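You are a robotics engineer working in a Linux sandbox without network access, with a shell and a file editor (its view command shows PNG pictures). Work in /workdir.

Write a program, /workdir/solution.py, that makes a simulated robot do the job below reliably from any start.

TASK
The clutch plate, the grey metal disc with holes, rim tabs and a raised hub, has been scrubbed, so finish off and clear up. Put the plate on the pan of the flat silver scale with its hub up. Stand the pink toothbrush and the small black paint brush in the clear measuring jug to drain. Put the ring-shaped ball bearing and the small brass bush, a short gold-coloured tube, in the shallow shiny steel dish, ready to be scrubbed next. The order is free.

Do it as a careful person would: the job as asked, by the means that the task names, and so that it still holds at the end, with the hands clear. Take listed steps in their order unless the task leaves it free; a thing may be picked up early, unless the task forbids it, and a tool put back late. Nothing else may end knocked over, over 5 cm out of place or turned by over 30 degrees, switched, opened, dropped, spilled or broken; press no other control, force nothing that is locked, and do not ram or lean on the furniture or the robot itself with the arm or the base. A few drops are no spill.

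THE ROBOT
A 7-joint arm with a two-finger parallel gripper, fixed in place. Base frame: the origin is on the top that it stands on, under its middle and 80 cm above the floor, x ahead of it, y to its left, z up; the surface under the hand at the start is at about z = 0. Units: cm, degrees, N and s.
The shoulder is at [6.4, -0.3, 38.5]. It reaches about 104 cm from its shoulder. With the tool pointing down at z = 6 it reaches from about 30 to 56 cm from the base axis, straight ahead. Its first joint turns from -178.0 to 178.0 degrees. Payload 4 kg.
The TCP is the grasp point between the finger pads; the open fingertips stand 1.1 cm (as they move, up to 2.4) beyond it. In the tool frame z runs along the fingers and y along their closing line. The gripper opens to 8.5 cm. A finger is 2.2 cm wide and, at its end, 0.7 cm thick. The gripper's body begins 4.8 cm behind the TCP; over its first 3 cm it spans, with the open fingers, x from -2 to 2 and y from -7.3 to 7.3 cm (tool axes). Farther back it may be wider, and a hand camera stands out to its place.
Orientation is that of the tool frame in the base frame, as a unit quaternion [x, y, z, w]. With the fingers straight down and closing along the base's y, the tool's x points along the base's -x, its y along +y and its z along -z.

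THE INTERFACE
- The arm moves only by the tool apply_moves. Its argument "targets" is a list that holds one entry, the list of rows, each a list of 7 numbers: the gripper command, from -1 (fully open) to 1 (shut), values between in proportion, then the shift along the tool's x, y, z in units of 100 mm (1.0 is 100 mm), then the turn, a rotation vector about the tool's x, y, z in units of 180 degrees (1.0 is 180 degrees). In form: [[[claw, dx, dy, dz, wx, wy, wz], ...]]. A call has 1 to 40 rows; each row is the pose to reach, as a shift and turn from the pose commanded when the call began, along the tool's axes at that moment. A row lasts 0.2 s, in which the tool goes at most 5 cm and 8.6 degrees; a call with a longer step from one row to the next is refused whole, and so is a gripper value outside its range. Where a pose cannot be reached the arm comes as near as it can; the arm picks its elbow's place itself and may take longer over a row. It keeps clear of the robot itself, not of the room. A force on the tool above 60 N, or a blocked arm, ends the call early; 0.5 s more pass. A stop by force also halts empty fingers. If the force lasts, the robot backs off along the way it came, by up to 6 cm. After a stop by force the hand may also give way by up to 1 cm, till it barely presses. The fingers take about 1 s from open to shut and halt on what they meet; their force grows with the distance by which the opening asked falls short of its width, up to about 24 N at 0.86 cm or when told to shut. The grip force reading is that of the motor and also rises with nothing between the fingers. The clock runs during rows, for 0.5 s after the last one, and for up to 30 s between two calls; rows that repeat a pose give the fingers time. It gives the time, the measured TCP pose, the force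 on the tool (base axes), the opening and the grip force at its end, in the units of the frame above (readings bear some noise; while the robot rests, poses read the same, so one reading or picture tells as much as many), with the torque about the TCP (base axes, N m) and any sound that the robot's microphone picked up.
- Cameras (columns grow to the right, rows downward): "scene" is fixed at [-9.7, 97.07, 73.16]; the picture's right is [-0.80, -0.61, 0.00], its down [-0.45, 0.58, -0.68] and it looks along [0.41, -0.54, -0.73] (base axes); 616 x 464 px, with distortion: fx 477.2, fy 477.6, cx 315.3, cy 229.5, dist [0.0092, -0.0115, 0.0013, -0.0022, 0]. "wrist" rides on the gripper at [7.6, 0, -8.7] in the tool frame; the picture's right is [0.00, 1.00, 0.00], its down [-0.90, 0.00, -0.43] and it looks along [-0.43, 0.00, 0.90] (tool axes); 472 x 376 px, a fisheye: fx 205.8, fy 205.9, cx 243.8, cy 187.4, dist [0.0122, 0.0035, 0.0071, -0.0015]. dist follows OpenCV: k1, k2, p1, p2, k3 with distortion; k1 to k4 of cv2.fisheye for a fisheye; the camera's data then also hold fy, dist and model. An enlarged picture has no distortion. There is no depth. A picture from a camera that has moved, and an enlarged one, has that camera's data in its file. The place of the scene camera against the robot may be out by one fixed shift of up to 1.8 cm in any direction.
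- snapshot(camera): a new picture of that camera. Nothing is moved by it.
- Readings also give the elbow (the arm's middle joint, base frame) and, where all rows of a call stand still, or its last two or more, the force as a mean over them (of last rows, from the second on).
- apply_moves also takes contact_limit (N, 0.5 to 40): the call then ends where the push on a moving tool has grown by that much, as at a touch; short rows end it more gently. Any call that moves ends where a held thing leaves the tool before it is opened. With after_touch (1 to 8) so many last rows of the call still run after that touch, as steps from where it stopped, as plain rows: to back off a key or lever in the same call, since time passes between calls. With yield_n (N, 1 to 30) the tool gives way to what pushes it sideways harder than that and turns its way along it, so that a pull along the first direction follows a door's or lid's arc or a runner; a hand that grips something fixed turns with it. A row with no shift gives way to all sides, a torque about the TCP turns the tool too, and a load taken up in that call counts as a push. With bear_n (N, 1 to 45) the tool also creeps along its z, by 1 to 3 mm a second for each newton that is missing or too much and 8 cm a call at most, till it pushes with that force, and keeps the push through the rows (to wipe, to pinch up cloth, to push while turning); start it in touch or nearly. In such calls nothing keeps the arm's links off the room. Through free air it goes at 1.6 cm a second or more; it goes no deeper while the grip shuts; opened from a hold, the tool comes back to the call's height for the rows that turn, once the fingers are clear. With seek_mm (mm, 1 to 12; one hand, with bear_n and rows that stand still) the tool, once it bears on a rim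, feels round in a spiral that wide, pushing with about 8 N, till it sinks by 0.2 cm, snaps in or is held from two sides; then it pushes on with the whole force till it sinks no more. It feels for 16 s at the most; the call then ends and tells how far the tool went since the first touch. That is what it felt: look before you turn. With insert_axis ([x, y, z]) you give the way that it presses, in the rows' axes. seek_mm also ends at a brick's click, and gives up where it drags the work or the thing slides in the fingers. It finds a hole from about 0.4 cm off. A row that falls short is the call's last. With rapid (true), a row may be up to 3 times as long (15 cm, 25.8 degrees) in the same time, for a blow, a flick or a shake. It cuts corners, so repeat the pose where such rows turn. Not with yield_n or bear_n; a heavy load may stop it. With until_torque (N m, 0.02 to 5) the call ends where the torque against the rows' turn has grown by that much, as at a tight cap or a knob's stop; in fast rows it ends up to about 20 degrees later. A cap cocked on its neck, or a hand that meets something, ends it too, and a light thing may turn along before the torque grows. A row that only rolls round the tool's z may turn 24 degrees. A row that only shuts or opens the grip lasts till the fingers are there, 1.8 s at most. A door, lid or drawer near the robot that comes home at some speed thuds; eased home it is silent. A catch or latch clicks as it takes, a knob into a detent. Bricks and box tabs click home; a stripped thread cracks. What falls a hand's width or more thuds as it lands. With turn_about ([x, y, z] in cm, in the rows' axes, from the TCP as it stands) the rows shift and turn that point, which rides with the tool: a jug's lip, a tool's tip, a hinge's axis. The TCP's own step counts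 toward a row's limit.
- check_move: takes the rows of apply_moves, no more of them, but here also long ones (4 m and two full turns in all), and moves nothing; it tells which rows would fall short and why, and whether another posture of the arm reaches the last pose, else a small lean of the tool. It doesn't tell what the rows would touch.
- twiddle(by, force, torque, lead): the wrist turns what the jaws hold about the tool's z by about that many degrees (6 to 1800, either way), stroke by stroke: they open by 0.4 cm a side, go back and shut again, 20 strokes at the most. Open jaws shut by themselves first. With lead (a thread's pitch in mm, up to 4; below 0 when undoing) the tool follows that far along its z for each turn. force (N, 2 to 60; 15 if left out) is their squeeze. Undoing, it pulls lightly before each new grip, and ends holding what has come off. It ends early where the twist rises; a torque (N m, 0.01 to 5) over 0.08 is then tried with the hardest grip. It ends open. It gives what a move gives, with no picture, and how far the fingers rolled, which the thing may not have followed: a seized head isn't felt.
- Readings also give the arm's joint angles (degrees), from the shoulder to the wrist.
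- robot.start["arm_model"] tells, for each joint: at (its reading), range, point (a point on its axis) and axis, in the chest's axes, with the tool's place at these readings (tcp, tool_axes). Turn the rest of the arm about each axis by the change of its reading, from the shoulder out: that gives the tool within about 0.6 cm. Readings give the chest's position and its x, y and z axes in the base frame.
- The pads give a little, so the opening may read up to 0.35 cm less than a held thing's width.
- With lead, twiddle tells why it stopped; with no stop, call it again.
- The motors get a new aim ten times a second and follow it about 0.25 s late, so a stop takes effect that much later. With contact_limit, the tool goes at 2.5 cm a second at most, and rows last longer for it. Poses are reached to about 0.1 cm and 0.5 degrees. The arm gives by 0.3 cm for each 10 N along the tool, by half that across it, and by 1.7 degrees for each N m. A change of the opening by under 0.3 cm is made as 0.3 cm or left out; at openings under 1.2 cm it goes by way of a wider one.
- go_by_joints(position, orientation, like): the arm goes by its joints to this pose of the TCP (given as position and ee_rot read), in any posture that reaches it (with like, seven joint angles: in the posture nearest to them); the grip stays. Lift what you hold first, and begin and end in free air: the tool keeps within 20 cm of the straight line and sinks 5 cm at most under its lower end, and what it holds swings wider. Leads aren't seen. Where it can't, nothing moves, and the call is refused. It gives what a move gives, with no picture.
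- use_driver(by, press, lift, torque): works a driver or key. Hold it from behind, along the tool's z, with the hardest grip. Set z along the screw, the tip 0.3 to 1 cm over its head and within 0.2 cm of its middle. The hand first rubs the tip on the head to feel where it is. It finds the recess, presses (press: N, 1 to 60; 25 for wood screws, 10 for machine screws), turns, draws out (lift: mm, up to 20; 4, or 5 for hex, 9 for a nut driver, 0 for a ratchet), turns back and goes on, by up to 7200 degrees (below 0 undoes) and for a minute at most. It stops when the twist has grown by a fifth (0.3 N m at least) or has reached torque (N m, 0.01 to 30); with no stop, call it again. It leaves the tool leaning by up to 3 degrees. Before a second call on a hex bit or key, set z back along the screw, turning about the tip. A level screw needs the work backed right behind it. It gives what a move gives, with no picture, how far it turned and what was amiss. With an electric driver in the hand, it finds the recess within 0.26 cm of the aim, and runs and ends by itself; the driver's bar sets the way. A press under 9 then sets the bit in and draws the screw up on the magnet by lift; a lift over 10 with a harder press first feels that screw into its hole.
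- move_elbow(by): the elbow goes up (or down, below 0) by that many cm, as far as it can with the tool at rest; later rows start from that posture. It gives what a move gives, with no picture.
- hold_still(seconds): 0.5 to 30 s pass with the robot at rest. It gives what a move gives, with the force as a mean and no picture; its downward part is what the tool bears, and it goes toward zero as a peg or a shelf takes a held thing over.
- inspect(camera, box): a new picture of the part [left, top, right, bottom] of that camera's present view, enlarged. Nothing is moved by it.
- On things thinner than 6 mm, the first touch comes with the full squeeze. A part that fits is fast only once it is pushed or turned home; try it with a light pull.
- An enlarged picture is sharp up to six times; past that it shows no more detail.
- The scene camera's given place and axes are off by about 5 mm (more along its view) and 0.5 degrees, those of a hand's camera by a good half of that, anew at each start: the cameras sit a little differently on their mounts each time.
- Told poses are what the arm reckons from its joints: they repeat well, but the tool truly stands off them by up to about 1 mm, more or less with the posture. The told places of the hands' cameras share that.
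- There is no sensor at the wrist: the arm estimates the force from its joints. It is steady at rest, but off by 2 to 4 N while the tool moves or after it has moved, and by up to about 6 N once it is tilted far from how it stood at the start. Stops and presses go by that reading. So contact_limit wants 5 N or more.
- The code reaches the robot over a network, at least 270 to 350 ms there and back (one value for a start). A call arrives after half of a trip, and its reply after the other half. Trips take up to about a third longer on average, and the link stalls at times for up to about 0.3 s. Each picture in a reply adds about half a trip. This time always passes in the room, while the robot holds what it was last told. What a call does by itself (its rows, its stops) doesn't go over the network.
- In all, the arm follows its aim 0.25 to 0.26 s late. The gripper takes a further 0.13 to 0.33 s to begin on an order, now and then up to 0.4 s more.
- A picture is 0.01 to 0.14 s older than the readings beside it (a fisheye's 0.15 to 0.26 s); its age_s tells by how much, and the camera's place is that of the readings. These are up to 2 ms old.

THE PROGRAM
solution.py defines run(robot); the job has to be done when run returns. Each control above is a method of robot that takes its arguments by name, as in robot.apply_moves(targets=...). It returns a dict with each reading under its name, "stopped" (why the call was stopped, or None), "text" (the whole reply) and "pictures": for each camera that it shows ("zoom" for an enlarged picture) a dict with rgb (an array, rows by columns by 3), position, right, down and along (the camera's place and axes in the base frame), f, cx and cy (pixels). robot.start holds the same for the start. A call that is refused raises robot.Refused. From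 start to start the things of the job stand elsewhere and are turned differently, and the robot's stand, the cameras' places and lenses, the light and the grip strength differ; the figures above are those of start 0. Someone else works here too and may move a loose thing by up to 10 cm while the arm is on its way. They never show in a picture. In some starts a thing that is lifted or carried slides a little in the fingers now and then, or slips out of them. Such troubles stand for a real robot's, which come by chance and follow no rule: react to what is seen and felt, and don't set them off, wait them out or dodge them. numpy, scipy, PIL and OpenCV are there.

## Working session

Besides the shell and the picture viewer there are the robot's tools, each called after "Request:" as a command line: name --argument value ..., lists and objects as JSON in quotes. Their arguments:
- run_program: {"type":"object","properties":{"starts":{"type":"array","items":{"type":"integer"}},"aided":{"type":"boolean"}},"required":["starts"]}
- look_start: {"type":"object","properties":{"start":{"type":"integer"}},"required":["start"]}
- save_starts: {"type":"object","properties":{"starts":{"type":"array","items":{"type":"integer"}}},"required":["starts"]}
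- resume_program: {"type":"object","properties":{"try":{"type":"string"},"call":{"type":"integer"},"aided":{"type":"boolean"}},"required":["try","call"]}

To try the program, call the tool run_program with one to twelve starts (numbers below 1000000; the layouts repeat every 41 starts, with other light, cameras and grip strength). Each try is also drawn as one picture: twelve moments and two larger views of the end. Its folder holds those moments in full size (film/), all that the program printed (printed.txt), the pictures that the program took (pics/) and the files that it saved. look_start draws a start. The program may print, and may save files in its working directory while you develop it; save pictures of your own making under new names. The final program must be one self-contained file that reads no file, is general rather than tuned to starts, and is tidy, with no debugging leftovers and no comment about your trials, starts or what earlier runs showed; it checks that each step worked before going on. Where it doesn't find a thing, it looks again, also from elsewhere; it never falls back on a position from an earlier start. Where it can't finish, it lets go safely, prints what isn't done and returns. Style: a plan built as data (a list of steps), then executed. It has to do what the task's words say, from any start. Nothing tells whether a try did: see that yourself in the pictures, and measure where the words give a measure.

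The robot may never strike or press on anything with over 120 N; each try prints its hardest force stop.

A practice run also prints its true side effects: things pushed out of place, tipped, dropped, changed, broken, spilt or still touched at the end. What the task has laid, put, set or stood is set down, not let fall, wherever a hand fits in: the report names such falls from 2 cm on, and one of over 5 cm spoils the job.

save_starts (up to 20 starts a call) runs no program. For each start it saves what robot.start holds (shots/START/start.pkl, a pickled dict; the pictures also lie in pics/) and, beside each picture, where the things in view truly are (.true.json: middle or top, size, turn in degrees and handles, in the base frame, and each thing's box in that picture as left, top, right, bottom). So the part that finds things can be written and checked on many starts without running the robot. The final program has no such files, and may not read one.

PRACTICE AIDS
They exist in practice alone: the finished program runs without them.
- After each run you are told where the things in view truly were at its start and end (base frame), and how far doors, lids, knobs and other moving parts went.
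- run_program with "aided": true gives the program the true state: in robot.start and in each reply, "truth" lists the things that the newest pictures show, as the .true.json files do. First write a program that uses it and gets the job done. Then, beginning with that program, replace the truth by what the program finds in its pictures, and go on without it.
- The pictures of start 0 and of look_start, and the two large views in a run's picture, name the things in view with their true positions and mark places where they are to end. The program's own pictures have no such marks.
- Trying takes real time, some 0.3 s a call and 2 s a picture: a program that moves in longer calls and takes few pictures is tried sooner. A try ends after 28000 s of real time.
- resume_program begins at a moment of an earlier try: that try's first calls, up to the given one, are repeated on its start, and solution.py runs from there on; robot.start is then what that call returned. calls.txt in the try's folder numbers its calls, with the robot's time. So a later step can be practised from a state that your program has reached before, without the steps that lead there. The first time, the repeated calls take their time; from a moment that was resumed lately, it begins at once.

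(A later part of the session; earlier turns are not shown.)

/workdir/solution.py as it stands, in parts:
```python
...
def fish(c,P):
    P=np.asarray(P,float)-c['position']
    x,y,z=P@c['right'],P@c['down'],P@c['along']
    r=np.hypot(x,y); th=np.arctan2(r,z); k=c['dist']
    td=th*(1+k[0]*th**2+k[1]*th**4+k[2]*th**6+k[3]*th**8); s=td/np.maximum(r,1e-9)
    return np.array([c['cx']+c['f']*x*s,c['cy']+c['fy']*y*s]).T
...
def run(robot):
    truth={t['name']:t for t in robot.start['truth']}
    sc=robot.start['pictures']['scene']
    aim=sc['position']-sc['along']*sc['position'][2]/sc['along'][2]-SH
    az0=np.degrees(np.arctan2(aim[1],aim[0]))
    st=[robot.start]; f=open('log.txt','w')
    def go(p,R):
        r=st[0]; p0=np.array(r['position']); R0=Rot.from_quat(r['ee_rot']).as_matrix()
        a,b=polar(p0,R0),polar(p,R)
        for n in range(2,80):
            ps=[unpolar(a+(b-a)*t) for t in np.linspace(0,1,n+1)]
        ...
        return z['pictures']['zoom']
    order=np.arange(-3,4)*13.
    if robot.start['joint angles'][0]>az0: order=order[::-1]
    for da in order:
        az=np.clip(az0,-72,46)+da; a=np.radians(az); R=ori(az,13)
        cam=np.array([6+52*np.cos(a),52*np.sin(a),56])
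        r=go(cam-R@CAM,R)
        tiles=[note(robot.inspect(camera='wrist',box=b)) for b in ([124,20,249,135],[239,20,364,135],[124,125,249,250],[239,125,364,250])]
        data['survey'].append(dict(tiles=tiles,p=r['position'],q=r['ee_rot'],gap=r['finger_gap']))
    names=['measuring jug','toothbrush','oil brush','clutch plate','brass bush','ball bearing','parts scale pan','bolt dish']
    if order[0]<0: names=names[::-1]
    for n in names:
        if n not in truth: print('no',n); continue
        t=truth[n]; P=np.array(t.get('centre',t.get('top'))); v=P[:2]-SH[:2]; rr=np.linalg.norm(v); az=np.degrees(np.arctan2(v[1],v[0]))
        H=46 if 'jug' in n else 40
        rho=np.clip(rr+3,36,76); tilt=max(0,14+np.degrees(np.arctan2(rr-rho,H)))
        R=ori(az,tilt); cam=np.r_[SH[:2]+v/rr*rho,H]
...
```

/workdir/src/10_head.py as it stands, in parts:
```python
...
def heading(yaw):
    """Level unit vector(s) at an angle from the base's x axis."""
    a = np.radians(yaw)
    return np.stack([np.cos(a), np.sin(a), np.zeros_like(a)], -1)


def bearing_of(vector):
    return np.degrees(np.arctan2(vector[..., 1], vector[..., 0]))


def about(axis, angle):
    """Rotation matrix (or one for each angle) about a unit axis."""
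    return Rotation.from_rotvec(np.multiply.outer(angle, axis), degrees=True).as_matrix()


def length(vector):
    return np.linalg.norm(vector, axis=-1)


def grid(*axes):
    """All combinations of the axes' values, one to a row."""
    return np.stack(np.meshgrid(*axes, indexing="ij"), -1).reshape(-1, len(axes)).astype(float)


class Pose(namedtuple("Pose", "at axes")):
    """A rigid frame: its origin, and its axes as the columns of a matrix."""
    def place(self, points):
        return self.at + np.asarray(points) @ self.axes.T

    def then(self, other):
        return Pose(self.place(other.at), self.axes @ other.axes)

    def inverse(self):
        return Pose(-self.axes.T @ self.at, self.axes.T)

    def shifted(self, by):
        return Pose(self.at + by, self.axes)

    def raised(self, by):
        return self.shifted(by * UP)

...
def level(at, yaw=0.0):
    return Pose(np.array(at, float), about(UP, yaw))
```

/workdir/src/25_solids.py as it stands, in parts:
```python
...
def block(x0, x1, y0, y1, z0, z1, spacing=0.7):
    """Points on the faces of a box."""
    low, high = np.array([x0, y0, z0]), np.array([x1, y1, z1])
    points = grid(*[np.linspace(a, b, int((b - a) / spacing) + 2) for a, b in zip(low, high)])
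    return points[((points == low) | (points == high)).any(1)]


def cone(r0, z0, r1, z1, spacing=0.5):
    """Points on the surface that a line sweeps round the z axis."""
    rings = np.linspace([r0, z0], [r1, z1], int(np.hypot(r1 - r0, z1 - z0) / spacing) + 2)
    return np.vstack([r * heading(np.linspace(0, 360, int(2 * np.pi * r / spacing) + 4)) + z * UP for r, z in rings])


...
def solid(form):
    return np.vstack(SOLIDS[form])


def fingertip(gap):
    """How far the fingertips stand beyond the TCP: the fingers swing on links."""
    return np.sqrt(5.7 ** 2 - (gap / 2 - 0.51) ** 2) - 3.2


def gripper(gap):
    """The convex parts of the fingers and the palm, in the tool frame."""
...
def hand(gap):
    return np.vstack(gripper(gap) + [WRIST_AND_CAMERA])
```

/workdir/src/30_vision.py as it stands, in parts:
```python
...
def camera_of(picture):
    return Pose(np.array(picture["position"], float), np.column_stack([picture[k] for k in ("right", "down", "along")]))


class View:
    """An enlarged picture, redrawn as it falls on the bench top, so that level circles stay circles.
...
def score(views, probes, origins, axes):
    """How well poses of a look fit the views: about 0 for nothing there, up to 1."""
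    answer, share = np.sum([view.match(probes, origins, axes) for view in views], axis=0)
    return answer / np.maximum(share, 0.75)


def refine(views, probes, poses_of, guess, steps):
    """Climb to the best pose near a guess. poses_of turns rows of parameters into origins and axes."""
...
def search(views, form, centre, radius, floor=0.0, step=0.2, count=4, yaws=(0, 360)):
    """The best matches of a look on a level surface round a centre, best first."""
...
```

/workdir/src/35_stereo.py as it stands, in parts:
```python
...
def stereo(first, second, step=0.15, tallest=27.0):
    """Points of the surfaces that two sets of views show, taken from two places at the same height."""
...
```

```bash
cd /workdir && cat > src/40_arm.py <<'E'


# -------------------------------------------------------------------------------------- the arm

SHOULDER = np.array([6.0, 0.0, 38.5])
UPPER_ARM, FOREARM, WRIST_TO_TCP = 42.08, 31.44, 30.95
NEAREST_WRIST, FARTHEST_WRIST = 27.0, 71.8


class Setback(Exception):
    """A step did not go as planned."""


def pointing(yaw, tilt):
    """Tool axes with the camera's side facing yaw, and the fingers tipped toward it from straight down."""
    return about(UP, yaw) @ about(SIDE, -tilt) @ np.diag([1.0, -1.0, -1.0])


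def to_polar(tool):
    """A tool pose as azimuth, radius and height about the shoulder, swing from straight down (2), and spin."""
    out = tool.at - SHOULDER
    axes = about(UP, -bearing_of(out)) @ tool.axes
    swing = np.cross(-UP, axes[:, 2])
    swing *= np.degrees(np.arctan2(length(swing), -axes[2, 2])) / max(length(swing), 1e-9)
    spin = bearing_of(about(swing, -1) @ axes[:, 0])
    return np.array([bearing_of(out), length(out[:2]), tool.at[2], swing[0], swing[1], spin])


def from_polar(azimuth, radius, height, swing_x, swing_y, spin):
    return Pose(SHOULDER * [1, 1, 0] + radius * heading(azimuth) + height * UP,
                about(UP, azimuth) @ about([swing_x, swing_y, 0], 1) @ pointing(spin, 0))


def wrist_from_shoulder(tool):
    return tool.at - WRIST_TO_TCP * tool.axes[:, 2] - SHOULDER


def strain(tool):
    """How awkward a tool pose is for the arm with its elbow up; infinite where it is out of reach."""
    out = wrist_from_shoulder(tool)
    span = length(out)
    if not NEAREST_WRIST <= span <= FARTHEST_WRIST or length(out[:2]) < 22:
        return np.inf
    slope = np.arcsin(out[2] / span) - np.arccos((FOREARM ** 2 + span ** 2 - UPPER_ARM ** 2) / (2 * FOREARM * span))
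    forearm = np.cos(slope) * heading(bearing_of(out)) + np.sin(slope) * UP
    spin = to_polar(tool)[5]
    if forearm @ tool.axes[:, 2] < -0.3 or abs(spin) > 150:
        return np.inf
    return 0.4 * (spin / 90) ** 2 + 0.1 * max(0, span - 69) ** 2 + 0.04 * max(0, 32 - span) ** 2


def within_reach(tool):
    """The pose, moved level toward or away from the shoulder as far as the arm needs."""
    out = wrist_from_shoulder(tool)
    least, most = np.sqrt(np.maximum(np.array([NEAREST_WRIST, FARTHEST_WRIST]) ** 2 - out[2] ** 2, 22 ** 2))
    return tool.shifted((np.clip(length(out[:2]), least, most) - length(out[:2])) * heading(bearing_of(out)))


def line(first, last, stride):
    """Poses along the straight way from one to another, without the first."""
    turn = Rotation.from_matrix(first.axes.T @ last.axes).as_rotvec(degrees=True)
    count = int(max(length(last.at - first.at) / stride, length(turn) / 8)) + 1
    return [Pose(first.at + (last.at - first.at) * part, first.axes @ about(turn, part))
            for part in np.arange(1, count + 1) / count]


def arc(first, last):
    """Poses along the way round the shoulder from one to another, without the first."""
    start, change = to_polar(first), to_polar(last) - to_polar(first)
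    way = np.hypot(np.radians(change[0]) * (start[1] + max(change[1], 0)), length(change[1:3]))
    count = int(max(way / 3.4, (abs(change[0] + change[5]) + length(change[3:5])) / 7)) + 1
    return [within_reach(from_polar(*start + change * k / count)) for k in range(1, count)] + [last]


class Arm:
    """The robot's arm, gripper and hand camera."""

    def __init__(self, robot):
        self.robot = robot
        self.read(robot.start)
        self.claw = -1.0
        self.lens = robot.start["pictures"]["wrist"]
        self.mount = self.tool.inverse().then(camera_of(self.lens))

    def read(self, reply):
        self.tool = Pose(np.array(reply["position"], float), Rotation.from_quat(reply["ee_rot"]).as_matrix())
        self.gap = reply["finger_gap"]
        return reply.get("stopped")

    def rows(self, poses):
        steps = [self.tool.inverse().then(pose) for pose in poses]
        return [[[self.claw, *(step.at / 10).tolist(), *(Rotation.from_matrix(step.axes).as_rotvec() / np.pi).tolist()]
                 for step in steps]]

    def reaches(self, poses):
        sample = poses[::-1][::len(poses) // 40 + 1][::-1]
        return "every row is in reach" in self.robot.check_move(targets=self.rows(sample))["text"]

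    def follow(self, poses, stride=4.0, **options):
        """Go through the poses. Returns why the arm stopped early, or None."""
        steps = [step for a, b in zip([self.tool, *poses], poses) for step in line(a, b, stride)]
        for part in np.array_split(np.arange(len(steps)), len(steps) // 22 + 1):
            leg = line(self.tool, steps[part[0]], 4.5) + [steps[i] for i in part[1:]]
            stopped = self.read(self.robot.apply_moves(targets=self.rows(leg + leg[-1:] * 2), **options))
            if stopped:
                return stopped
        return None

    def go(self, poses, stride=4.0):
        stopped = self.follow(poses, stride)
        if stopped or length(self.tool.at - poses[-1].at) > 1:
            raise Setback(f"the arm stopped short ({stopped})")

    def lower(self, pose):
        """Go down to a pose, gently at last, and stop at a touch. Returns how far above the pose it ended."""
        stopped = self.follow([pose.raised(2)], 0.5, contact_limit=10) if self.tool.at[2] > pose.at[2] + 3 else None
        if not stopped:
            self.follow([pose], 0.25, contact_limit=7)
        return self.tool.at[2] - pose.at[2]

    def set_gap(self, gap):
        self.claw = float(np.clip(1 - 2 * gap / FULL_GAP, -1, 1))
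        self.read(self.robot.apply_moves(targets=[[[self.claw, 0, 0, 0, 0, 0, 0]] * 4]))

    def under_camera(self, azimuth, radius, height, tilt):
        """The tool pose that puts the camera at a place about the shoulder."""
        axes = pointing(azimuth, tilt)
        return within_reach(Pose(SHOULDER * [1, 1, 0] + radius * heading(azimuth) + height * UP - axes @ self.mount.at, axes))

    def box_round(self, points):
        """The part of the hand camera's fisheye picture in which points lie."""
        x, y, z = self.tool.then(self.mount).inverse().place(points).T
        angle = np.minimum(np.arctan2(np.hypot(x, y), z), 1.3)
        radius = angle * np.polyval([*self.lens["dist"][::-1], 1], angle ** 2) / np.maximum(np.hypot(x, y), 1e-9)
        spots = np.column_stack([x, y]) * radius[:, None] * self.lens["f"] + [self.lens["cx"], self.lens["cy"]]
        return np.clip([spots.min(0), spots.max(0)], 10, np.array(self.lens["rgb"].shape[1::-1]) - 10).ravel()

    def pictures(self, box, tile):
        """Enlarged pictures that cover a box of the hand camera's view, each at most tile pixels of it wide."""
        low, size = np.array(box[:2]), np.subtract(box[2:], box[:2])
        if size.min() < 20:
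            return []
        counts = np.ceil(size / tile)
        corners = low + grid(range(int(counts[0])), range(int(counts[1]))) * size / counts
        boxes = np.hstack([corners - 5, corners + size / counts + 5]).astype(int).tolist()
        return [self.robot.inspect(camera="wrist", box=box)["pictures"]["zoom"] for box in boxes]
E
cat > src/50_planner.py <<'E'


# ------------------------------------------------------------------------------------- planning

# point: where the tool's middle line passes through the thing; lowest: the height of the pads' lowest corner;
# facing: the turn of the camera's side; skews: turns from that which the closing fingers put right.
Hold = namedtuple("Hold", "point width lowest facing tilts skews")
ANY_TURN = range(0, 360, 15)
FLAT_TILTS = (0, 10, 18, 26, 33, 40, -12, -24)
SKEWS = (0, 15, -15, 30, -30)

# The holds by which a thing can be put where it belongs.
HOLDS = {
    "plate": [Hold((0, 0, 2.4), 3.1, 1.1, 0, FLAT_TILTS, ANY_TURN)],
    "bearing": [Hold((0, 0, 1.5), 5.2, 0.2, 0, FLAT_TILTS, ANY_TURN)],
    "bush": [Hold((0, 0, 1.5), 1.6, 0.2, 0, FLAT_TILTS, ANY_TURN)],
    "lying bush": [Hold((0, 0, 1.0), 1.6, 0.15, 0, FLAT_TILTS, (0, 180)), Hold((0, 0, 1.0), 2.2, 0.15, 90, FLAT_TILTS, (0, 180))],
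    "toothbrush": [Hold((7.0, 0, 1.0), 1.5, 0.15, 180, (20, 30, 40), (0,))],
    "paint brush": [Hold((6.4, 0, 1.0), 2.3, 0.15, 180, (20, 30, 40), (0,))],
}
# Further holds, good only for moving a thing to a handier place.
SPARE_HOLDS = {
    "toothbrush": [Hold((x, 0, 0.8), 1.4, 0.15, facing, FLAT_TILTS, SKEWS) for x in (7, -1, -5) for facing in (0, 180)],
    "paint brush": [Hold((x, 0, 1.0), width, 0.15, facing, FLAT_TILTS, SKEWS)
                    for x, width in ((6.4, 2.3), (-2.8, 4.0)) for facing in (0, 180)],
}
OPENING_TO_PICK, OPENING_TO_LEAVE = 2.4, 1.3
LOOKING_HEIGHT = 10.0
LEAST_ROOM, AMPLE_ROOM = 0.6, 2.5

# at_pick and in_hand: the tool's pose in the thing's frame, before and after the fingers close.
Grasp = namedtuple("Grasp", "cost width at_pick in_hand")
# A pose for the thing, and how far above it the thing is brought before it is lowered.
Goal = namedtuple("Goal", "cost pose approach")


def tool_in_thing(hold, tilt, skew=0):
    axes = pointing(hold.facing + skew, tilt)
    tip_height = hold.lowest + PAD_HALF_WIDTH * abs(axes[2, 0])
    return Pose(hold.point + axes[:, 2] * ((tip_height - hold.point[2]) / axes[2, 2] - fingertip(hold.width - 0.3)), axes)


class Room:
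    """The free space round the obstacles that rise above a floor."""

    def __init__(self, points, floor=0.0):
        self.tree = cKDTree(points[points[:, 2] > floor + 0.1])

    def left(self, points, poses):
        """The least distance, up to AMPLE_ROOM, that a cloud of points keeps from the obstacles at the poses."""
        placed = np.vstack([pose.place(points) for pose in poses])
        return min(self.tree.query(placed, distance_upper_bound=AMPLE_ROOM)[0].min(), AMPLE_ROOM)

    def cramp(self, points, poses):
        """A cost that grows as the room shrinks."""
        room = self.left(points, poses)
        return (AMPLE_ROOM - room) ** 2 if room >= LEAST_ROOM else np.inf


def cheapest(options, extra_cost):
    """Of (cost, option) pairs, the cheapest once a slow extra cost is added, as (cost, option)."""
    best = np.inf, None
    for cost, option in sorted(options, key=lambda pair: pair[0]):
        if cost >= best[0]:
            break
        best = min(best, (cost + extra_cost(option), option), key=lambda pair: pair[0])
    return best


def grasps(match, holds, room):
    """For each hold and tilt, the best grasp that is free and in reach; the best of all first."""
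    found = []
    for hold in holds:
        fingers = hand(hold.width + OPENING_TO_PICK)
        for tilt in hold.tilts:
            options = []
            for skew in hold.skews:
                tool = match.pose.then(tool_in_thing(hold, tilt, skew))
                cost = max(strain(tool), strain(tool.raised(LOOKING_HEIGHT))) + (hold.skews is SKEWS) * (skew / 25) ** 2
                options.append((cost + ((tilt - np.median(hold.tilts[:3])) / 30) ** 2, tool))
            cost, tool = cheapest(options, lambda tool: room.cramp(fingers, [tool, tool.raised(4), tool.raised(LOOKING_HEIGHT)]))
            if tool:
                found.append(Grasp(cost, hold.width, match.pose.inverse().then(tool), tool_in_thing(hold, tilt)))
    return sorted(found, key=lambda grasp: grasp.cost)


def release(form, grasp, goals, room):
    """The best of the goals for a thing held so, as (cost, goal)."""
    fingers, thing = hand(grasp.width + OPENING_TO_LEAVE), solid(form)
    options = []
    for goal in goals:
        tool = goal.pose.then(grasp.in_hand)
        options.append((goal.cost + max(strain(tool), strain(tool.raised(goal.approach))), goal))

    def cramp(goal):
        way = [goal.pose.raised(height) for height in np.arange(0, goal.approach, 2)]
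        cost = room.cramp(thing, way)
        return cost + room.cramp(fingers, [pose.then(grasp.in_hand) for pose in way[:4:2]]) if cost < np.inf else cost

    return cheapest(options, cramp)


def routes(first, last, points, room):
    """Ways between two tool poses on which a cloud of points keeps clear of things and bench, the lowest first."""
    ends = [first, last]
    margin = min(room.left(points, ends), *(pose.place(points)[:, 2].min() for pose in ends)) - 0.4
    for height in np.arange(min(first.at[2], last.at[2]), 46, 4):
        up, over = (within_reach(pose.raised(max(0, height - pose.at[2]))) for pose in ends)
        way = line(first, up, 3.4) + arc(up, over) + line(over, last, 3.4)
        if min(room.left(points, way), *(pose.place(points)[:, 2].min() for pose in way)) >= margin:
            yield way


def any_way_round(cost, at, approach):
    return [Goal(cost, level(at, yaw), approach) for yaw in ANY_TURN]


def on_the_pan(scale, form):
    return any_way_round(0, scale.place(PAN), 4.0)


def at_the_side_of(dish, form):
    outward = bearing_of(dish.at - SHOULDER)
    return [goal for turn in range(0, 360, 45) for goal in any_way_round(
        2 * abs(heading(turn)[1]), dish.at + 3.2 * heading(outward + turn) + DISH_FLOOR * UP, DISH_RIM + 3)]


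def amid(dish, form):
    places = [(0, 0), *itertools.product((1.1, 2.0), range(0, 360, 45))]
    return [goal for radius, turn in places for goal in any_way_round(
        radius / 5, dish.at + radius * heading(turn) + DISH_FLOOR * UP, DISH_RIM + 3)]


def leaning_in(jug, form):
    """A brush with its foot on the jug's floor and its top just short of the rim."""
    goals = []
    for yaw, lean, top in itertools.product(ANY_TURN, (11, 15, 19), (3.2, 3.9)):
        axes = about(UP, yaw) @ about(SIDE, lean - 90)
        foot = jug.at + (top - (JUG_RIM - JUG_FLOOR) * np.tan(np.radians(lean))) * heading(yaw) + (JUG_FLOOR + 0.2) * UP
        goals.append(Goal(((lean - 17) / 8) ** 2, Pose(foot - solid(form)[:, 0].min() * axes[:, 0], axes), JUG_RIM + 3))
    return goals


def handy_on_the_bench(places, form):
    """A thing lying at one of some places, with a brush's foot away from the robot."""
    goals = []
    for at, yaw in itertools.product(places, ANY_TURN):
        out = (at - SHOULDER) * [1, 1, 0]
        turned = 1 + heading(yaw) @ out / length(out) if form in SPARE_HOLDS else 0
        if turned < 0.6:
            goals.append(Goal(2 * turned + ((length(out) - 54) / 8) ** 2, level(at, yaw), 6.0))
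    return goals
E
cat > src/60_bench.py <<'E'


# ------------------------------------------------------------------------------------ the bench

def forms_of(name):
    return FORMS.get(name, (name,))


def is_sure(match):
    return match is not None and match.score >= LOOKS[match.form].sure


def height_map(clouds):
    """Centimetre cells (x, y, height) of all that stands well above the bench."""
    heights = np.zeros((300, 300), int)
    for cloud in clouds:
        cells, votes = np.unique(np.round(cloud).astype(int), axis=0, return_counts=True)
        cells = cells[(votes >= 8) & (np.abs(cells) < 150).all(1)]
        np.maximum.at(heights, (cells[:, 0] + 150, cells[:, 1] + 150), cells[:, 2])
    return heights


def columns(heights, explained):
    """Points that fill the height map's larger patches, leaving out the cells near explained points."""
    standing = heights > 2
    known = np.zeros_like(standing)
    known[tuple(np.round(explained[:, :2]).astype(int).T + 150)] = True
    standing &= ~ndimage.binary_dilation(ndimage.binary_fill_holes(known), iterations=2)
    patches, _ = ndimage.label(standing, np.ones((3, 3)))
    standing &= (np.bincount(patches.ravel()) >= 12)[patches]
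    tops = np.column_stack([np.argwhere(standing) - 150, heights[standing]])
    points = np.vstack([tops - depth * UP for depth in np.arange(0, 28, 1.5)])
    return points[points[:, 2] > 0]


class Bench:
    """What is known of the bench, and the looks and moves by which the arm learns it."""

    def __init__(self, robot):
        self.arm = Arm(robot)
        scene = camera_of(robot.start["pictures"]["scene"])
        aim = scene.at - scene.axes[:, 2] * scene.at[2] / scene.axes[2, 2]
        self.middle = float(np.clip(bearing_of(aim - SHOULDER), -72, 46))
        self.things = {}
        self.clutter = np.zeros((0, 3))
        self.held = None

    def room(self, without=None, floor=0.0):
        parts = [match.pose.place(solid(match.form)) for name, match in self.things.items() if name != without]
        return Room(np.vstack([STAND, self.clutter, *parts]), floor)

    def load(self):
        """The convex parts of the held thing, in the tool frame."""
        if not self.held:
            return []
        return [self.held.grasp.in_hand.inverse().place(part) for part in SOLIDS[self.things[self.held.name].form]]

    def route(self, tool, onward=()):
        """A free way to a pose that the arm can follow, and go on from; or None."""
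        points = np.vstack([hand(self.arm.gap), *self.load()])
        room = self.room(self.held.name if self.held else None)
        ways = itertools.islice(routes(self.arm.tool, tool, points, room), 4)
        return next((way for way in ways if self.arm.reaches(way + list(onward))), None)

    def travel(self, tool):
        way = self.route(tool)
        if not way:
            raise Setback("there is no free way")
        self.arm.go(way)

    def views(self, box, tile):
        blockers = [self.arm.tool.place(part) for part in gripper(self.arm.gap) + self.load()]
        return [View(picture, blockers) for picture in self.arm.pictures(box, tile)]

    def views_of(self, name, at, margin):
        """Views of a thing near a place, from where the hand is."""
        points = solid(name)
        reach = length(points[:, :2]).max() + margin
        return self.views(self.arm.box_round(at * [1, 1, 0] + cone(reach, 0, reach - margin / 2, points[:, 2].max(), 3)), 190)

    def floor_at(self, at, name):
        """The height of what a thing would lie on at a place."""
        local = {other: match.pose.inverse().place(at) for other, match in self.things.items() if other != name}
        if "scale" in local and np.all(np.abs(local["scale"][:2]) < [11, 8.5]):
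            return PAN[2]
        return DISH_FLOOR if "dish" in local and length(local["dish"][:2]) < 6.5 else 0.0

    def best_match(self, views, name, at, radius, **options):
        floor = self.floor_at(at, name) if name in HOLDS else 0.0
        matches = [match for form in forms_of(name) for match in search(views, form, at, radius, floor, **options)]
        best = max(matches, key=lambda match: match.score, default=None)
        if best and name in HOLDS and radius > 1 and self.floor_at(best.pose.at, name) != floor:
            return self.best_match(views, name, best.pose.at, 1, **options)
        return best

    def glance(self, name):
        """Check from where the hand is that a thing is still in its place, and measure that anew."""
        known = self.things[name]
        match = self.best_match(self.views_of(name, known.pose.at, 3), name, known.pose.at, 1.5, count=2,
                                yaws=(known.pose.yaw - 8, known.pose.yaw + 8))
        if is_sure(match):
            self.things[name] = match
        return is_sure(match)

    def go_to_see(self, name, at, aside=0.0):
        """Bring the camera over a place, or beside it, so that neither the hand nor its load hides it."""
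        out = at - SHOULDER
        height = 46 if name == "jug" else 40
        radius = np.clip(length(out[:2]) + (-6 if self.held else 3), 36, 76)
        tilt = max(0, (2 if self.held else 14) + np.degrees(np.arctan2(length(out[:2]) - radius, height)))
        self.travel(self.arm.under_camera(bearing_of(out) + np.degrees(aside / radius), radius, height, tilt))

    def look_closely(self, name, at, aside=0.0):
        self.go_to_see(name, at, aside)
        match = self.best_match(self.views_of(name, at, 12), name, at, 12)
        if is_sure(match):
            self.things[name] = match
        return is_sure(match)

    def locate(self, name):
        """Find a thing anew: where it was, from two sides, and else by a survey."""
        if name in self.things and any(self.look_closely(name, self.things[name].pose.at, aside) for aside in (0, -9)):
            return
        if name not in self.survey([name]):
            raise Setback(f"the {name} was not found")

    def sweep(self, azimuths, radius, height, tilt, box):
        """Views from a row of camera places round the shoulder, beginning at the nearer end."""
        azimuths = sorted(azimuths, reverse=bool(to_polar(self.arm.tool)[0] > np.mean(azimuths)))
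        row = []
        for azimuth in azimuths:
            self.travel(self.arm.under_camera(azimuth, radius, height, tilt))
            row.append(self.views(box, 120))
        return row

    def survey(self, names):
        """Look over the whole bench, map its clutter, and return those of the named things that were found."""
        middle = self.middle + np.random.uniform(-4, 4)
        rows = [self.sweep(middle + 13 * np.arange(-3, 4), 52, 56, 13, [129, 25, 359, 245]),
                self.sweep(middle + 20 * np.arange(-2, 3), 36, 50, 0, [129, 90, 359, 205])]
        heights = height_map([stereo(first, second) for row in rows for first, second in zip(row, row[1:])])
        views = [view for row in rows for place in row for view in place]
        centre = SHOULDER + 55 * heading(middle)
        found = []
        for name in names:
            matches = [match for form in forms_of(name) for match in search(views, form, centre, 64, step=0.3, count=6)]
            matches.sort(key=lambda match: -match.score)
            if matches and matches[0].score > max(0.6, 1.4 * max([match.score for match in matches[1:]], default=0)):
                self.things[name] = matches[0]
                found.append(name)
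            elif any(self.look_closely(name, match.pose.at) for match in matches[:6] if strain(self.over(match.pose.at)) < np.inf):
                found.append(name)
        self.clutter = columns(heights, np.vstack([STAND] + [match.pose.place(solid(match.form)) for match in self.things.values()]))
        return found

    @staticmethod
    def over(at):
        """A tool pose that tells whether a place can be worked at."""
        out = at - SHOULDER
        return Pose(at + 8 * UP, pointing(bearing_of(out), np.interp(length(out[:2]), [30, 65, 95], [-25, 0, 55])))

    def standing_match(self, views, name):
        """The best fit of a brush that stands on the jug's floor and leans on its rim."""
        jug, foot_x = self.things["jug"].pose, solid(name)[:, 0].min()

        def poses_of(rows):
            foot = jug.at + np.column_stack([rows[:, :2], np.full(len(rows), JUG_FLOOR)])
            along = jug.at + rows[:, 3:4] * heading(rows[:, 2]) + JUG_RIM * UP - foot
            along /= length(along)[:, None]
            across = np.cross(UP, along)
            across /= np.maximum(length(across), 1e-6)[:, None]
            axes = np.stack([along, across, np.cross(along, across)], -1) @ about(AHEAD, rows[:, 4])
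            return foot - foot_x * along - 0.65 * axes[:, :, 2], axes

        probes = LOOKS[name].probes
        rows = grid(np.arange(-4.2, 4.3, 0.7), np.arange(-4.2, 4.3, 0.7), range(0, 360, 4), [5.2], [0])
        rows = rows[length(rows[:, :2]) < 4.5]
        rough = score(views, probes[::2] * np.r_[np.ones(6), 2, 2, 2], *poses_of(rows))
        value, best = max((refine(views, probes, poses_of, row, [0.3, 0.3, 2, 0.3, 20]) for row in rows[np.argsort(-rough)[:8]]),
                          key=lambda fit: fit[0])
        origins, axes = poses_of(best[None])
        return Match(name, Pose(origins[0], axes[0]), value)

    def measure_held_brush(self):
        """See how the held brush sits in the fingers: it may have slid along or pivoted between the pads."""
        name, grasp = self.held
        expected = self.arm.tool.then(grasp.in_hand.inverse())
        box = self.arm.box_round(expected.place(block(-12, 7, -3.5, 3.5, -3, 3, 3)))
        blockers = [self.arm.tool.place(part) for part in gripper(self.arm.gap)]
        views = [View(picture, blockers, expected) for picture in self.arm.pictures(box, 190)]
        pivot = np.array(HOLDS[name][0].point, float)

        def poses_of(rows):
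            axes = about(SIDE, rows[:, 3]) @ about(UP, rows[:, 4])
            return pivot + rows[:, :3] - axes @ pivot, axes

        rows = grid(np.arange(-2, 2.1, 0.25), [-0.3, 0, 0.3], [0], range(-30, 31, 3), [-2, 0, 2])
        rough = score(views, LOOKS[name].probes, *poses_of(rows))
        value, best = refine(views, LOOKS[name].probes, poses_of, rows[rough.argmax()], [0.2, 0.15, 0.15, 1.5, 1])
        origins, axes = poses_of(best[None])
        if value >= LOOKS[name].sure:
            self.held = Held(name, grasp._replace(in_hand=Pose(origins[0], axes[0]).inverse().then(grasp.in_hand)))
        return value, best


Held = namedtuple("Held", "name grasp")
E
cat > src/70_job.py <<'E'


# -------------------------------------------------------------------------------------- the job

def lies_on_the_pan(bench, step):
    scale = bench.things[step.target].pose
    match = bench.best_match(bench.views_of(step.target, scale.at, 2), step.thing, scale.place(PAN), 2)
    return match if is_sure(match) and length(match.pose.at - scale.place(PAN)) < 1.8 else None


def lies_in_the_dish(bench, step):
    dish = bench.things[step.target].pose
    match = bench.best_match(bench.views_of(step.target, dish.at, 2), step.thing, dish.at, 6)
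    return match if is_sure(match) and length(match.pose.at - dish.at) + length(solid(match.form)[:, :2]).max() < 7.2 else None


def stands_in_the_jug(bench, step):
    jug = bench.things[step.target].pose
    match = bench.standing_match(bench.views_of(step.target, jug.at, 3), step.thing)
    return match if match.score > 0.3 else None


# goals: the poses that the thing may be set down in; check: its match, if it is seen to be where it belongs.
Step = namedtuple("Step", "thing target goals check words")
PLAN = [
    Step("bush", "dish", at_the_side_of, lies_in_the_dish, "put the brass bush in the steel dish"),
    Step("bearing", "dish", amid, lies_in_the_dish, "put the ball bearing in the steel dish"),
    Step("plate", "scale", on_the_pan, lies_on_the_pan, "put the clutch plate on the scale's pan, hub up"),
    Step("toothbrush", "jug", leaning_in, stands_in_the_jug, "stand the toothbrush in the jug"),
    Step("paint brush", "jug", leaning_in, stands_in_the_jug, "stand the paint brush in the jug"),
]
TRIES = 5


class Job:
    """Carries out steps on the bench."""

    def __init__(self, robot):
        self.bench = Bench(robot)
        self.arm = self.bench.arm
        self.things = self.bench.things
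        self.vacated = []

    def begin(self):
        names = list(dict.fromkeys(name for step in PLAN for name in (step.target, step.thing)))
        missing = [name for name in names if name not in self.bench.survey(names)] if False else None
        found = self.bench.survey(names)
        self.vacated = [self.things[name].pose.at * [1, 1, 0] for name in found if name in HOLDS]

    def spare_goals(self, form):
        places = [(a + b) / 2 for a, b in itertools.combinations_with_replacement(self.vacated, 2)]
        return handy_on_the_bench(places, form)

    def choices(self, step):
        """Grasps from the best on, each with whether it serves to finish the step or only to move the thing on."""
        match, target = self.things[step.thing], self.things[step.target].pose
        room = self.bench.room(step.thing, match.pose.at[2])
        for final, holds, goals in ((True, HOLDS[match.form], step.goals(target, match.form)),
                                    (False, HOLDS[match.form] + SPARE_HOLDS.get(match.form, []), self.spare_goals(match.form))):
            options = [(grasp.cost, grasp) for grasp in grasps(match, holds, room)]
            goal_room = self.room_for(step.thing, goals)
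            for _ in range(3):
                _, grasp = cheapest(options, lambda grasp: release(match.form, grasp, goals, goal_room)[0])
                if not grasp:
                    break
                yield grasp, final
                options = [option for option in options if option[1] is not grasp]

    def room_for(self, name, goals):
        """The room for setting a thing down: what it is set down on is no obstacle."""
        floor = min((goal.pose.place(solid(self.things[name].form))[:, 2].min() for goal in goals[:1]), default=0.0)
        return self.bench.room(name, floor)

    def hover(self, name, plan):
        """Go to where plan() leads, until a last look shows that the thing it aims at has stayed in place."""
        trusted = False
        for _ in range(4):
            before = self.things[name].pose
            way, result = plan()
            self.arm.go(way)
            seen = self.bench.glance(name)
            if not seen and trusted:
                return result
            if not seen:
                self.bench.locate(name)
            trusted = length(self.things[name].pose.at - before.at) < 1.2
            if seen and trusted:
                return result
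        raise Setback(f"the {name} does not stay in place")

    def pick(self, step):
        """Take the thing up. Returns whether the grasp serves to finish the step."""
        def plan():
            for grasp, final in self.choices(step):
                tool = self.things[step.thing].pose.then(grasp.at_pick)
                way = self.bench.route(tool.raised(LOOKING_HEIGHT), [tool])
                if way:
                    return way, (grasp, final, self.things[step.thing])
            raise Setback(f"there is no way to grasp the {step.thing}")

        grasp, final, planned = self.hover(step.thing, plan)
        match = self.things[step.thing]
        if match.form != planned.form:
            raise Setback(f"the {step.thing} has tipped")
        pose = match.pose if LOOKS[match.form].symmetry else Pose(match.pose.at, planned.pose.axes)
        tool = pose.then(grasp.at_pick)
        self.arm.set_gap(grasp.width + OPENING_TO_PICK)
        self.arm.go([tool.raised(5)])
        if self.arm.lower(tool) > 0.5:
            raise Setback(f"the fingers met something above the {step.thing}")
        self.arm.set_gap(0)
        if not max(0.5, grasp.width - 1.0) < self.arm.gap < grasp.width + 0.6:
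            raise Setback(f"the fingers missed the {step.thing}")
        self.bench.held = Held(step.thing, grasp)
        self.arm.go([tool.raised(7.5 if pose.at[2] else 5)], 1.5)
        return final

    def set_down(self, goals_now, target=None):
        """Carry the held thing to the best of goals_now(), lower it, let go and lift the hand clear."""
        name = self.bench.held.name
        form = self.things[name].form

        def plan():
            goals, grasp = goals_now(form), self.bench.held.grasp
            room = self.room_for(name, goals)
            for _ in range(6):
                _, goal = release(form, grasp, goals, room)
                if not goal:
                    break
                tool = goal.pose.then(grasp.in_hand)
                way = self.bench.route(tool.raised(goal.approach), [tool])
                if way:
                    return way, (goal, self.things[target].pose.at if target else None)
                goals = [other for other in goals if other.pose.axes[:, 0] @ goal.pose.axes[:, 0] < 0.999]
            raise Setback(f"there is no way to set the {name} down")

        if target:
            goal, planned = self.hover(target, plan)
            goal = goal._replace(pose=goal.pose.shifted(self.things[target].pose.at - planned))
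        else:
            way, (goal, _) = plan()
            self.arm.go(way)
        if target == "jug":
            self.bench.measure_held_brush()
        grasp = self.bench.held.grasp
        tool = goal.pose.then(grasp.in_hand)
        self.arm.go([tool.raised(goal.approach)])
        if self.arm.lower(tool.raised(-0.1)) > 1.5:
            raise Setback(f"the {name} met something on the way down")
        self.things[name] = self.things[name]._replace(pose=goal.pose)
        self.let_go(grasp.width + OPENING_TO_LEAVE)

    def let_go(self, gap):
        self.arm.set_gap(gap)
        self.bench.held = None
        self.arm.go([within_reach(self.arm.tool.raised(8))], 2.0)
        self.arm.set_gap(FULL_GAP)

    def is_done(self, step):
        self.bench.locate(step.target)
        match = step.check(self.bench, step)
        if match:
            self.things[step.thing] = match
        return match is not None

    def recover(self):
        """After a setback: note where a lost thing fell or set a held one down, and lift the hand clear."""
        held = self.bench.held
        self.arm.read(self.arm.robot.hold_still(seconds=1))
        if held and self.arm.gap > 0.5:
            self.arm.follow([within_reach(self.arm.tool.raised(5))])
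            self.set_down(self.spare_goals)
            return
        if held:
            lost = self.arm.tool.then(held.grasp.in_hand.inverse())
            self.things[held.name] = self.things[held.name]._replace(pose=level(lost.at * [1, 1, 0], lost.yaw))
        self.let_go(self.arm.gap + OPENING_TO_LEAVE)

    def carry_out(self, step):
        for attempt in range(TRIES):
            try:
                if attempt or step.thing not in self.things:
                    if self.is_done(step):
                        return True
                    self.bench.locate(step.thing)
                while not self.pick(step):
                    self.set_down(self.spare_goals)
                self.set_down(lambda form: step.goals(self.things[step.target].pose, form), step.target)
                if self.is_done(step):
                    return True
                print(f"The {step.thing} is not seen where it belongs.")
            except Setback as setback:
                print(f"Setback: {setback}.")
                self.recover()
        return False


def run(robot):
    job = Job(robot)
    job.begin()
    for step in PLAN:
        print(("Done: " if job.carry_out(step) else "NOT DONE: ") + step.words)
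E
sed -i '/missing = \[name/d' src/70_job.py
cat > src/dev.py <<'E'


# ---- development wrapper (not part of the final program)
import pickle, time, traceback, functools
_log = open('log.txt', 'w')
_S = dict(truth={}, clock=0, pics=[], n=0, tag='', calls=0)
_TN = {'plate':'clutch plate','scale':'parts scale pan','dish':'bolt dish','jug':'measuring jug','bearing':'ball bearing','bush':'brass bush','lying bush':'brass bush','toothbrush':'toothbrush','paint brush':'oil brush'}
def L(*a):
    print(f"[{_S['calls']:3d} {_S['clock']:5.0f}s cpu{time.process_time():4.0f}]", *a, file=_log, flush=True)
def _r(x, n=1): return np.round(np.asarray(x, float), n).tolist()
def _true(n):
    t = _S['truth'].get(_TN[n])
    if not t: return None
    p = np.array(t.get('centre', t.get('top')), float); y = t['yaw']
    if n == 'jug': p = p - 1.5 * heading(y)
    if n == 'scale': y += 90; p = p - 1.8 * heading(y)
    if n == 'paint brush': y += 180
    return p, y, t.get('tilt')
def _m(m):
    if m is None: return 'None'
    s = f"{m.form} {m.score:.2f} at {_r(m.pose.at)} yaw {m.pose.yaw:.0f}"
    if abs(m.pose.axes[2, 0]) > .1: s += f" lean {np.degrees(np.arccos(m.pose.axes[2,0])):.0f}"
    t = _true(m.form)
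    if t: s += f" | err {_r((m.pose.at - t[0])[:2], 2)} yaw {(m.pose.yaw - t[1] + 180) % 360 - 180:.0f} z {t[0][2]} tilt {t[2]}"
    return s
class _Spy:
    def __init__(s, robot):
        s.r = robot; s.start = robot.start; s.Refused = robot.Refused; s.note(robot.start)
    def note(s, r):
        for t in r.get('truth') or []:
            o = _S['truth'].get(t['name'])
            if o and 'centre' in t and length(np.subtract(o['centre'], t['centre'])) > .5 and t['name'] in _TN.values():
                L('   TRUTH moved', t['name'], o['centre'], '->', t['centre'], 'yaw', o['yaw'], t['yaw'], 'tilt', t['tilt'])
            _S['truth'][t['name']] = t
        _S['clock'] = r.get('clock', _S['clock'])
    def __getattr__(s, k):
        def f(**kw):
            r = getattr(s.r, k)(**kw); s.note(r); _S['calls'] += 1
            if k == 'apply_moves':
                L(f"  move {len(kw['targets'][0])} rows {'cl' if 'contact_limit' in kw else ''} -> {r['position']} gap {r['finger_gap']} F {r['force']} j {_r(r['joint angles'],0)}", *(['STOP', r['stopped']] if r['stopped'] else []), *[l for l in r['text'].split('\n') if 'sound' in l.lower() or 'heard' in l.lower()])
            if k == 'check_move' and 'every row is in reach' not in r['text']: L('  CHECK', r['text'][:260].replace('\n', ' '))
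            if k == 'inspect': _S['pics'].append(dict(r['pictures']['zoom']))
            return r
        return f
def _wrap(cls, name, show):
    f = getattr(cls, name)
    def g(self, *a, **k):
        n0 = len(_S['pics'])
        r = f(self, *a, **k); show(self, r, a, k, n0); return r
    setattr(cls, name, g)
def _keep(b, what, name, pics, extra=None):
    _S['n'] += 1
    d = dict(what=what, name=name, pics=pics, tool=tuple(b.arm.tool), gap=b.arm.gap, load=b.load(), truth=dict(_S['truth']), things={k: (m.form, tuple(m.pose), m.score) for k, m in b.things.items()}, extra=extra)
    pickle.dump(d, open(f"k{_S['n']:03d}_{what}_{name.replace(' ', '')}.pkl", 'wb'))
    return _S['n']
def _views(b, r, a, k, n0): _S['last'] = _S['pics'][n0:]; _S['pics'] = []
_wrap(Bench, 'views', _views)
_wrap(Bench, 'best_match', lambda b, r, a, k, n0: L('match', _keep(b, 'near' if 'yaws' in k else 'look', a[1], _S['last'], (a[2], a[3])), 'r', a[3], _m(r)))
_wrap(Bench, 'standing_match', lambda b, r, a, k, n0: L('standing', _keep(b, 'stand', a[1], _S['last']), _m(r)))
_wrap(Bench, 'measure_held_brush', lambda b, r, a, k, n0: L('in hand', _keep(b, 'held', b.held.name, _S['pics'][n0:], tuple(b.held.grasp.in_hand)), r and (round(r[0], 2), _r(r[1], 2))))
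def _surveyed(b, r, a, k, n0):
    L('survey', a, 'clutter', len(b.clutter)); np.save('clutter.npy', b.clutter.astype(np.float16))
    for m in b.things.values(): L('   ', _m(m))
_wrap(Bench, 'survey', _surveyed)
_wrap(Bench, 'route', lambda b, r, a, k, n0: L('route to', _r(to_polar(a[0]), 0), r and (len(r), 'top', round(max(p.at[2] for p in r)))))
_choices = Job.choices
def _ch(self, step):
    for g, final in _choices(self, step):
        L('CHOICE', step.thing, 'final' if final else 'STAGING', f'cost {g.cost:.2f} tilt {np.degrees(np.arcsin(g.in_hand.axes[2,0])):.0f} at', _r(g.at_pick.at), 'width', g.width); yield g, final
Job.choices = _ch
_print = print
def print(*a, **k):
    if 'file' not in k: L('PRINT', *a)
    _print(*a, **k)
_run = run
def run(robot):
    try: _run(_Spy(robot))
    except Exception: L(traceback.format_exc()); raise
E
cat > build.sh <<'E'
#!/bin/bash
cd /workdir
cat src/[0-9]*.py > solution.py
[ "$1" = final ] || cat src/dev.py >> solution.py
python3 -m py_compile solution.py && wc -l solution.py
E
chmod +x build.sh && ./build.sh
```

```text
1180 solution.py
```

Request:
run_program --starts '[0]' --aided true

```text
start 0: the program ran to its end; ended at 469 s after 256 calls; force stops 0; side effects: tray bearing tipped; tray bearing was dropped, not set down; ball bearing was let fall 14 cm into its place; picture: runs/010_start0/film.png
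truly, at the start (base frame, cm): clutch plate middle [41.8, 48.1, 1.7], turned 5.0 degrees; parts scale pan top [44.8, 65.0, 1.8], turned -90.0 degrees; toothbrush middle [44.1, 26.9, 0.7], turned 125.0 degrees; measuring jug middle [24.6, 17.2, 7.3], turned 99.0 degrees; oil brush middle [63.3, 50.1, 0.7], turned -107.0 degrees; ball bearing middle [21.6, 46.1, 0.8], turned 139.0 degrees; bolt dish middle [16.6, 68.3, 2.1], turned -81.0 degrees; brass bush middle [32.4, 50.4, 1.1], turned -110.0 degrees; parts scale tare button middle [34.4, 59.5, 1.9], slid to -0.0 (shut 0.0, open 0.2)
truly, at the end (base frame, cm): clutch plate middle [44.7, 65.3, 3.5], turned 6.0 degrees; parts scale pan top [44.8, 65.0, 1.8], turned -90.0 degrees; toothbrush middle [27.1, 18.4, 14.6], turned -134.0 degrees; measuring jug middle [24.6, 17.2, 7.3], turned 98.0 degrees; oil brush middle [26.7, 47.9, 0.7], turned 105.0 degrees; ball bearing middle [17.0, 67.8, 2.2], turned -92.0 degrees; bolt dish middle [16.7, 68.4, 2.1], turned -83.0 degrees; brass bush middle [17.0, 71.8, 2.2], turned -1.0 degrees; fan cowl middle [43.9, -5.0, 2.3], turned -60.0 degrees
truly, parts that move: parts scale tare button slides from 0 (shut) to 2 (open) mm: -0 at the start, -0 to -0 on the way, -0 at the end
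Setback: the arm stopped short (stopped in row 5: the held thing left the tool; the commanded pose is now the measured one).
Setback: the arm stopped short (stopped in row 15: the held thing left the tool; the commanded pose is now the measured one).
Done: put the brass bush in the steel dish
Setback: the arm stopped short (stopped in row 12: the held thing left the tool; the commanded pose is now the measured one).
Done: put the ball bearing in the steel dish
Done: put the clutch plate on the scale's pan, hub up
Setback: the toothbrush met something on the way down.
Done: stand the toothbrush in the jug
Setback: there is no way to grasp the paint brush.
Done: stand the paint brush in the jug
```

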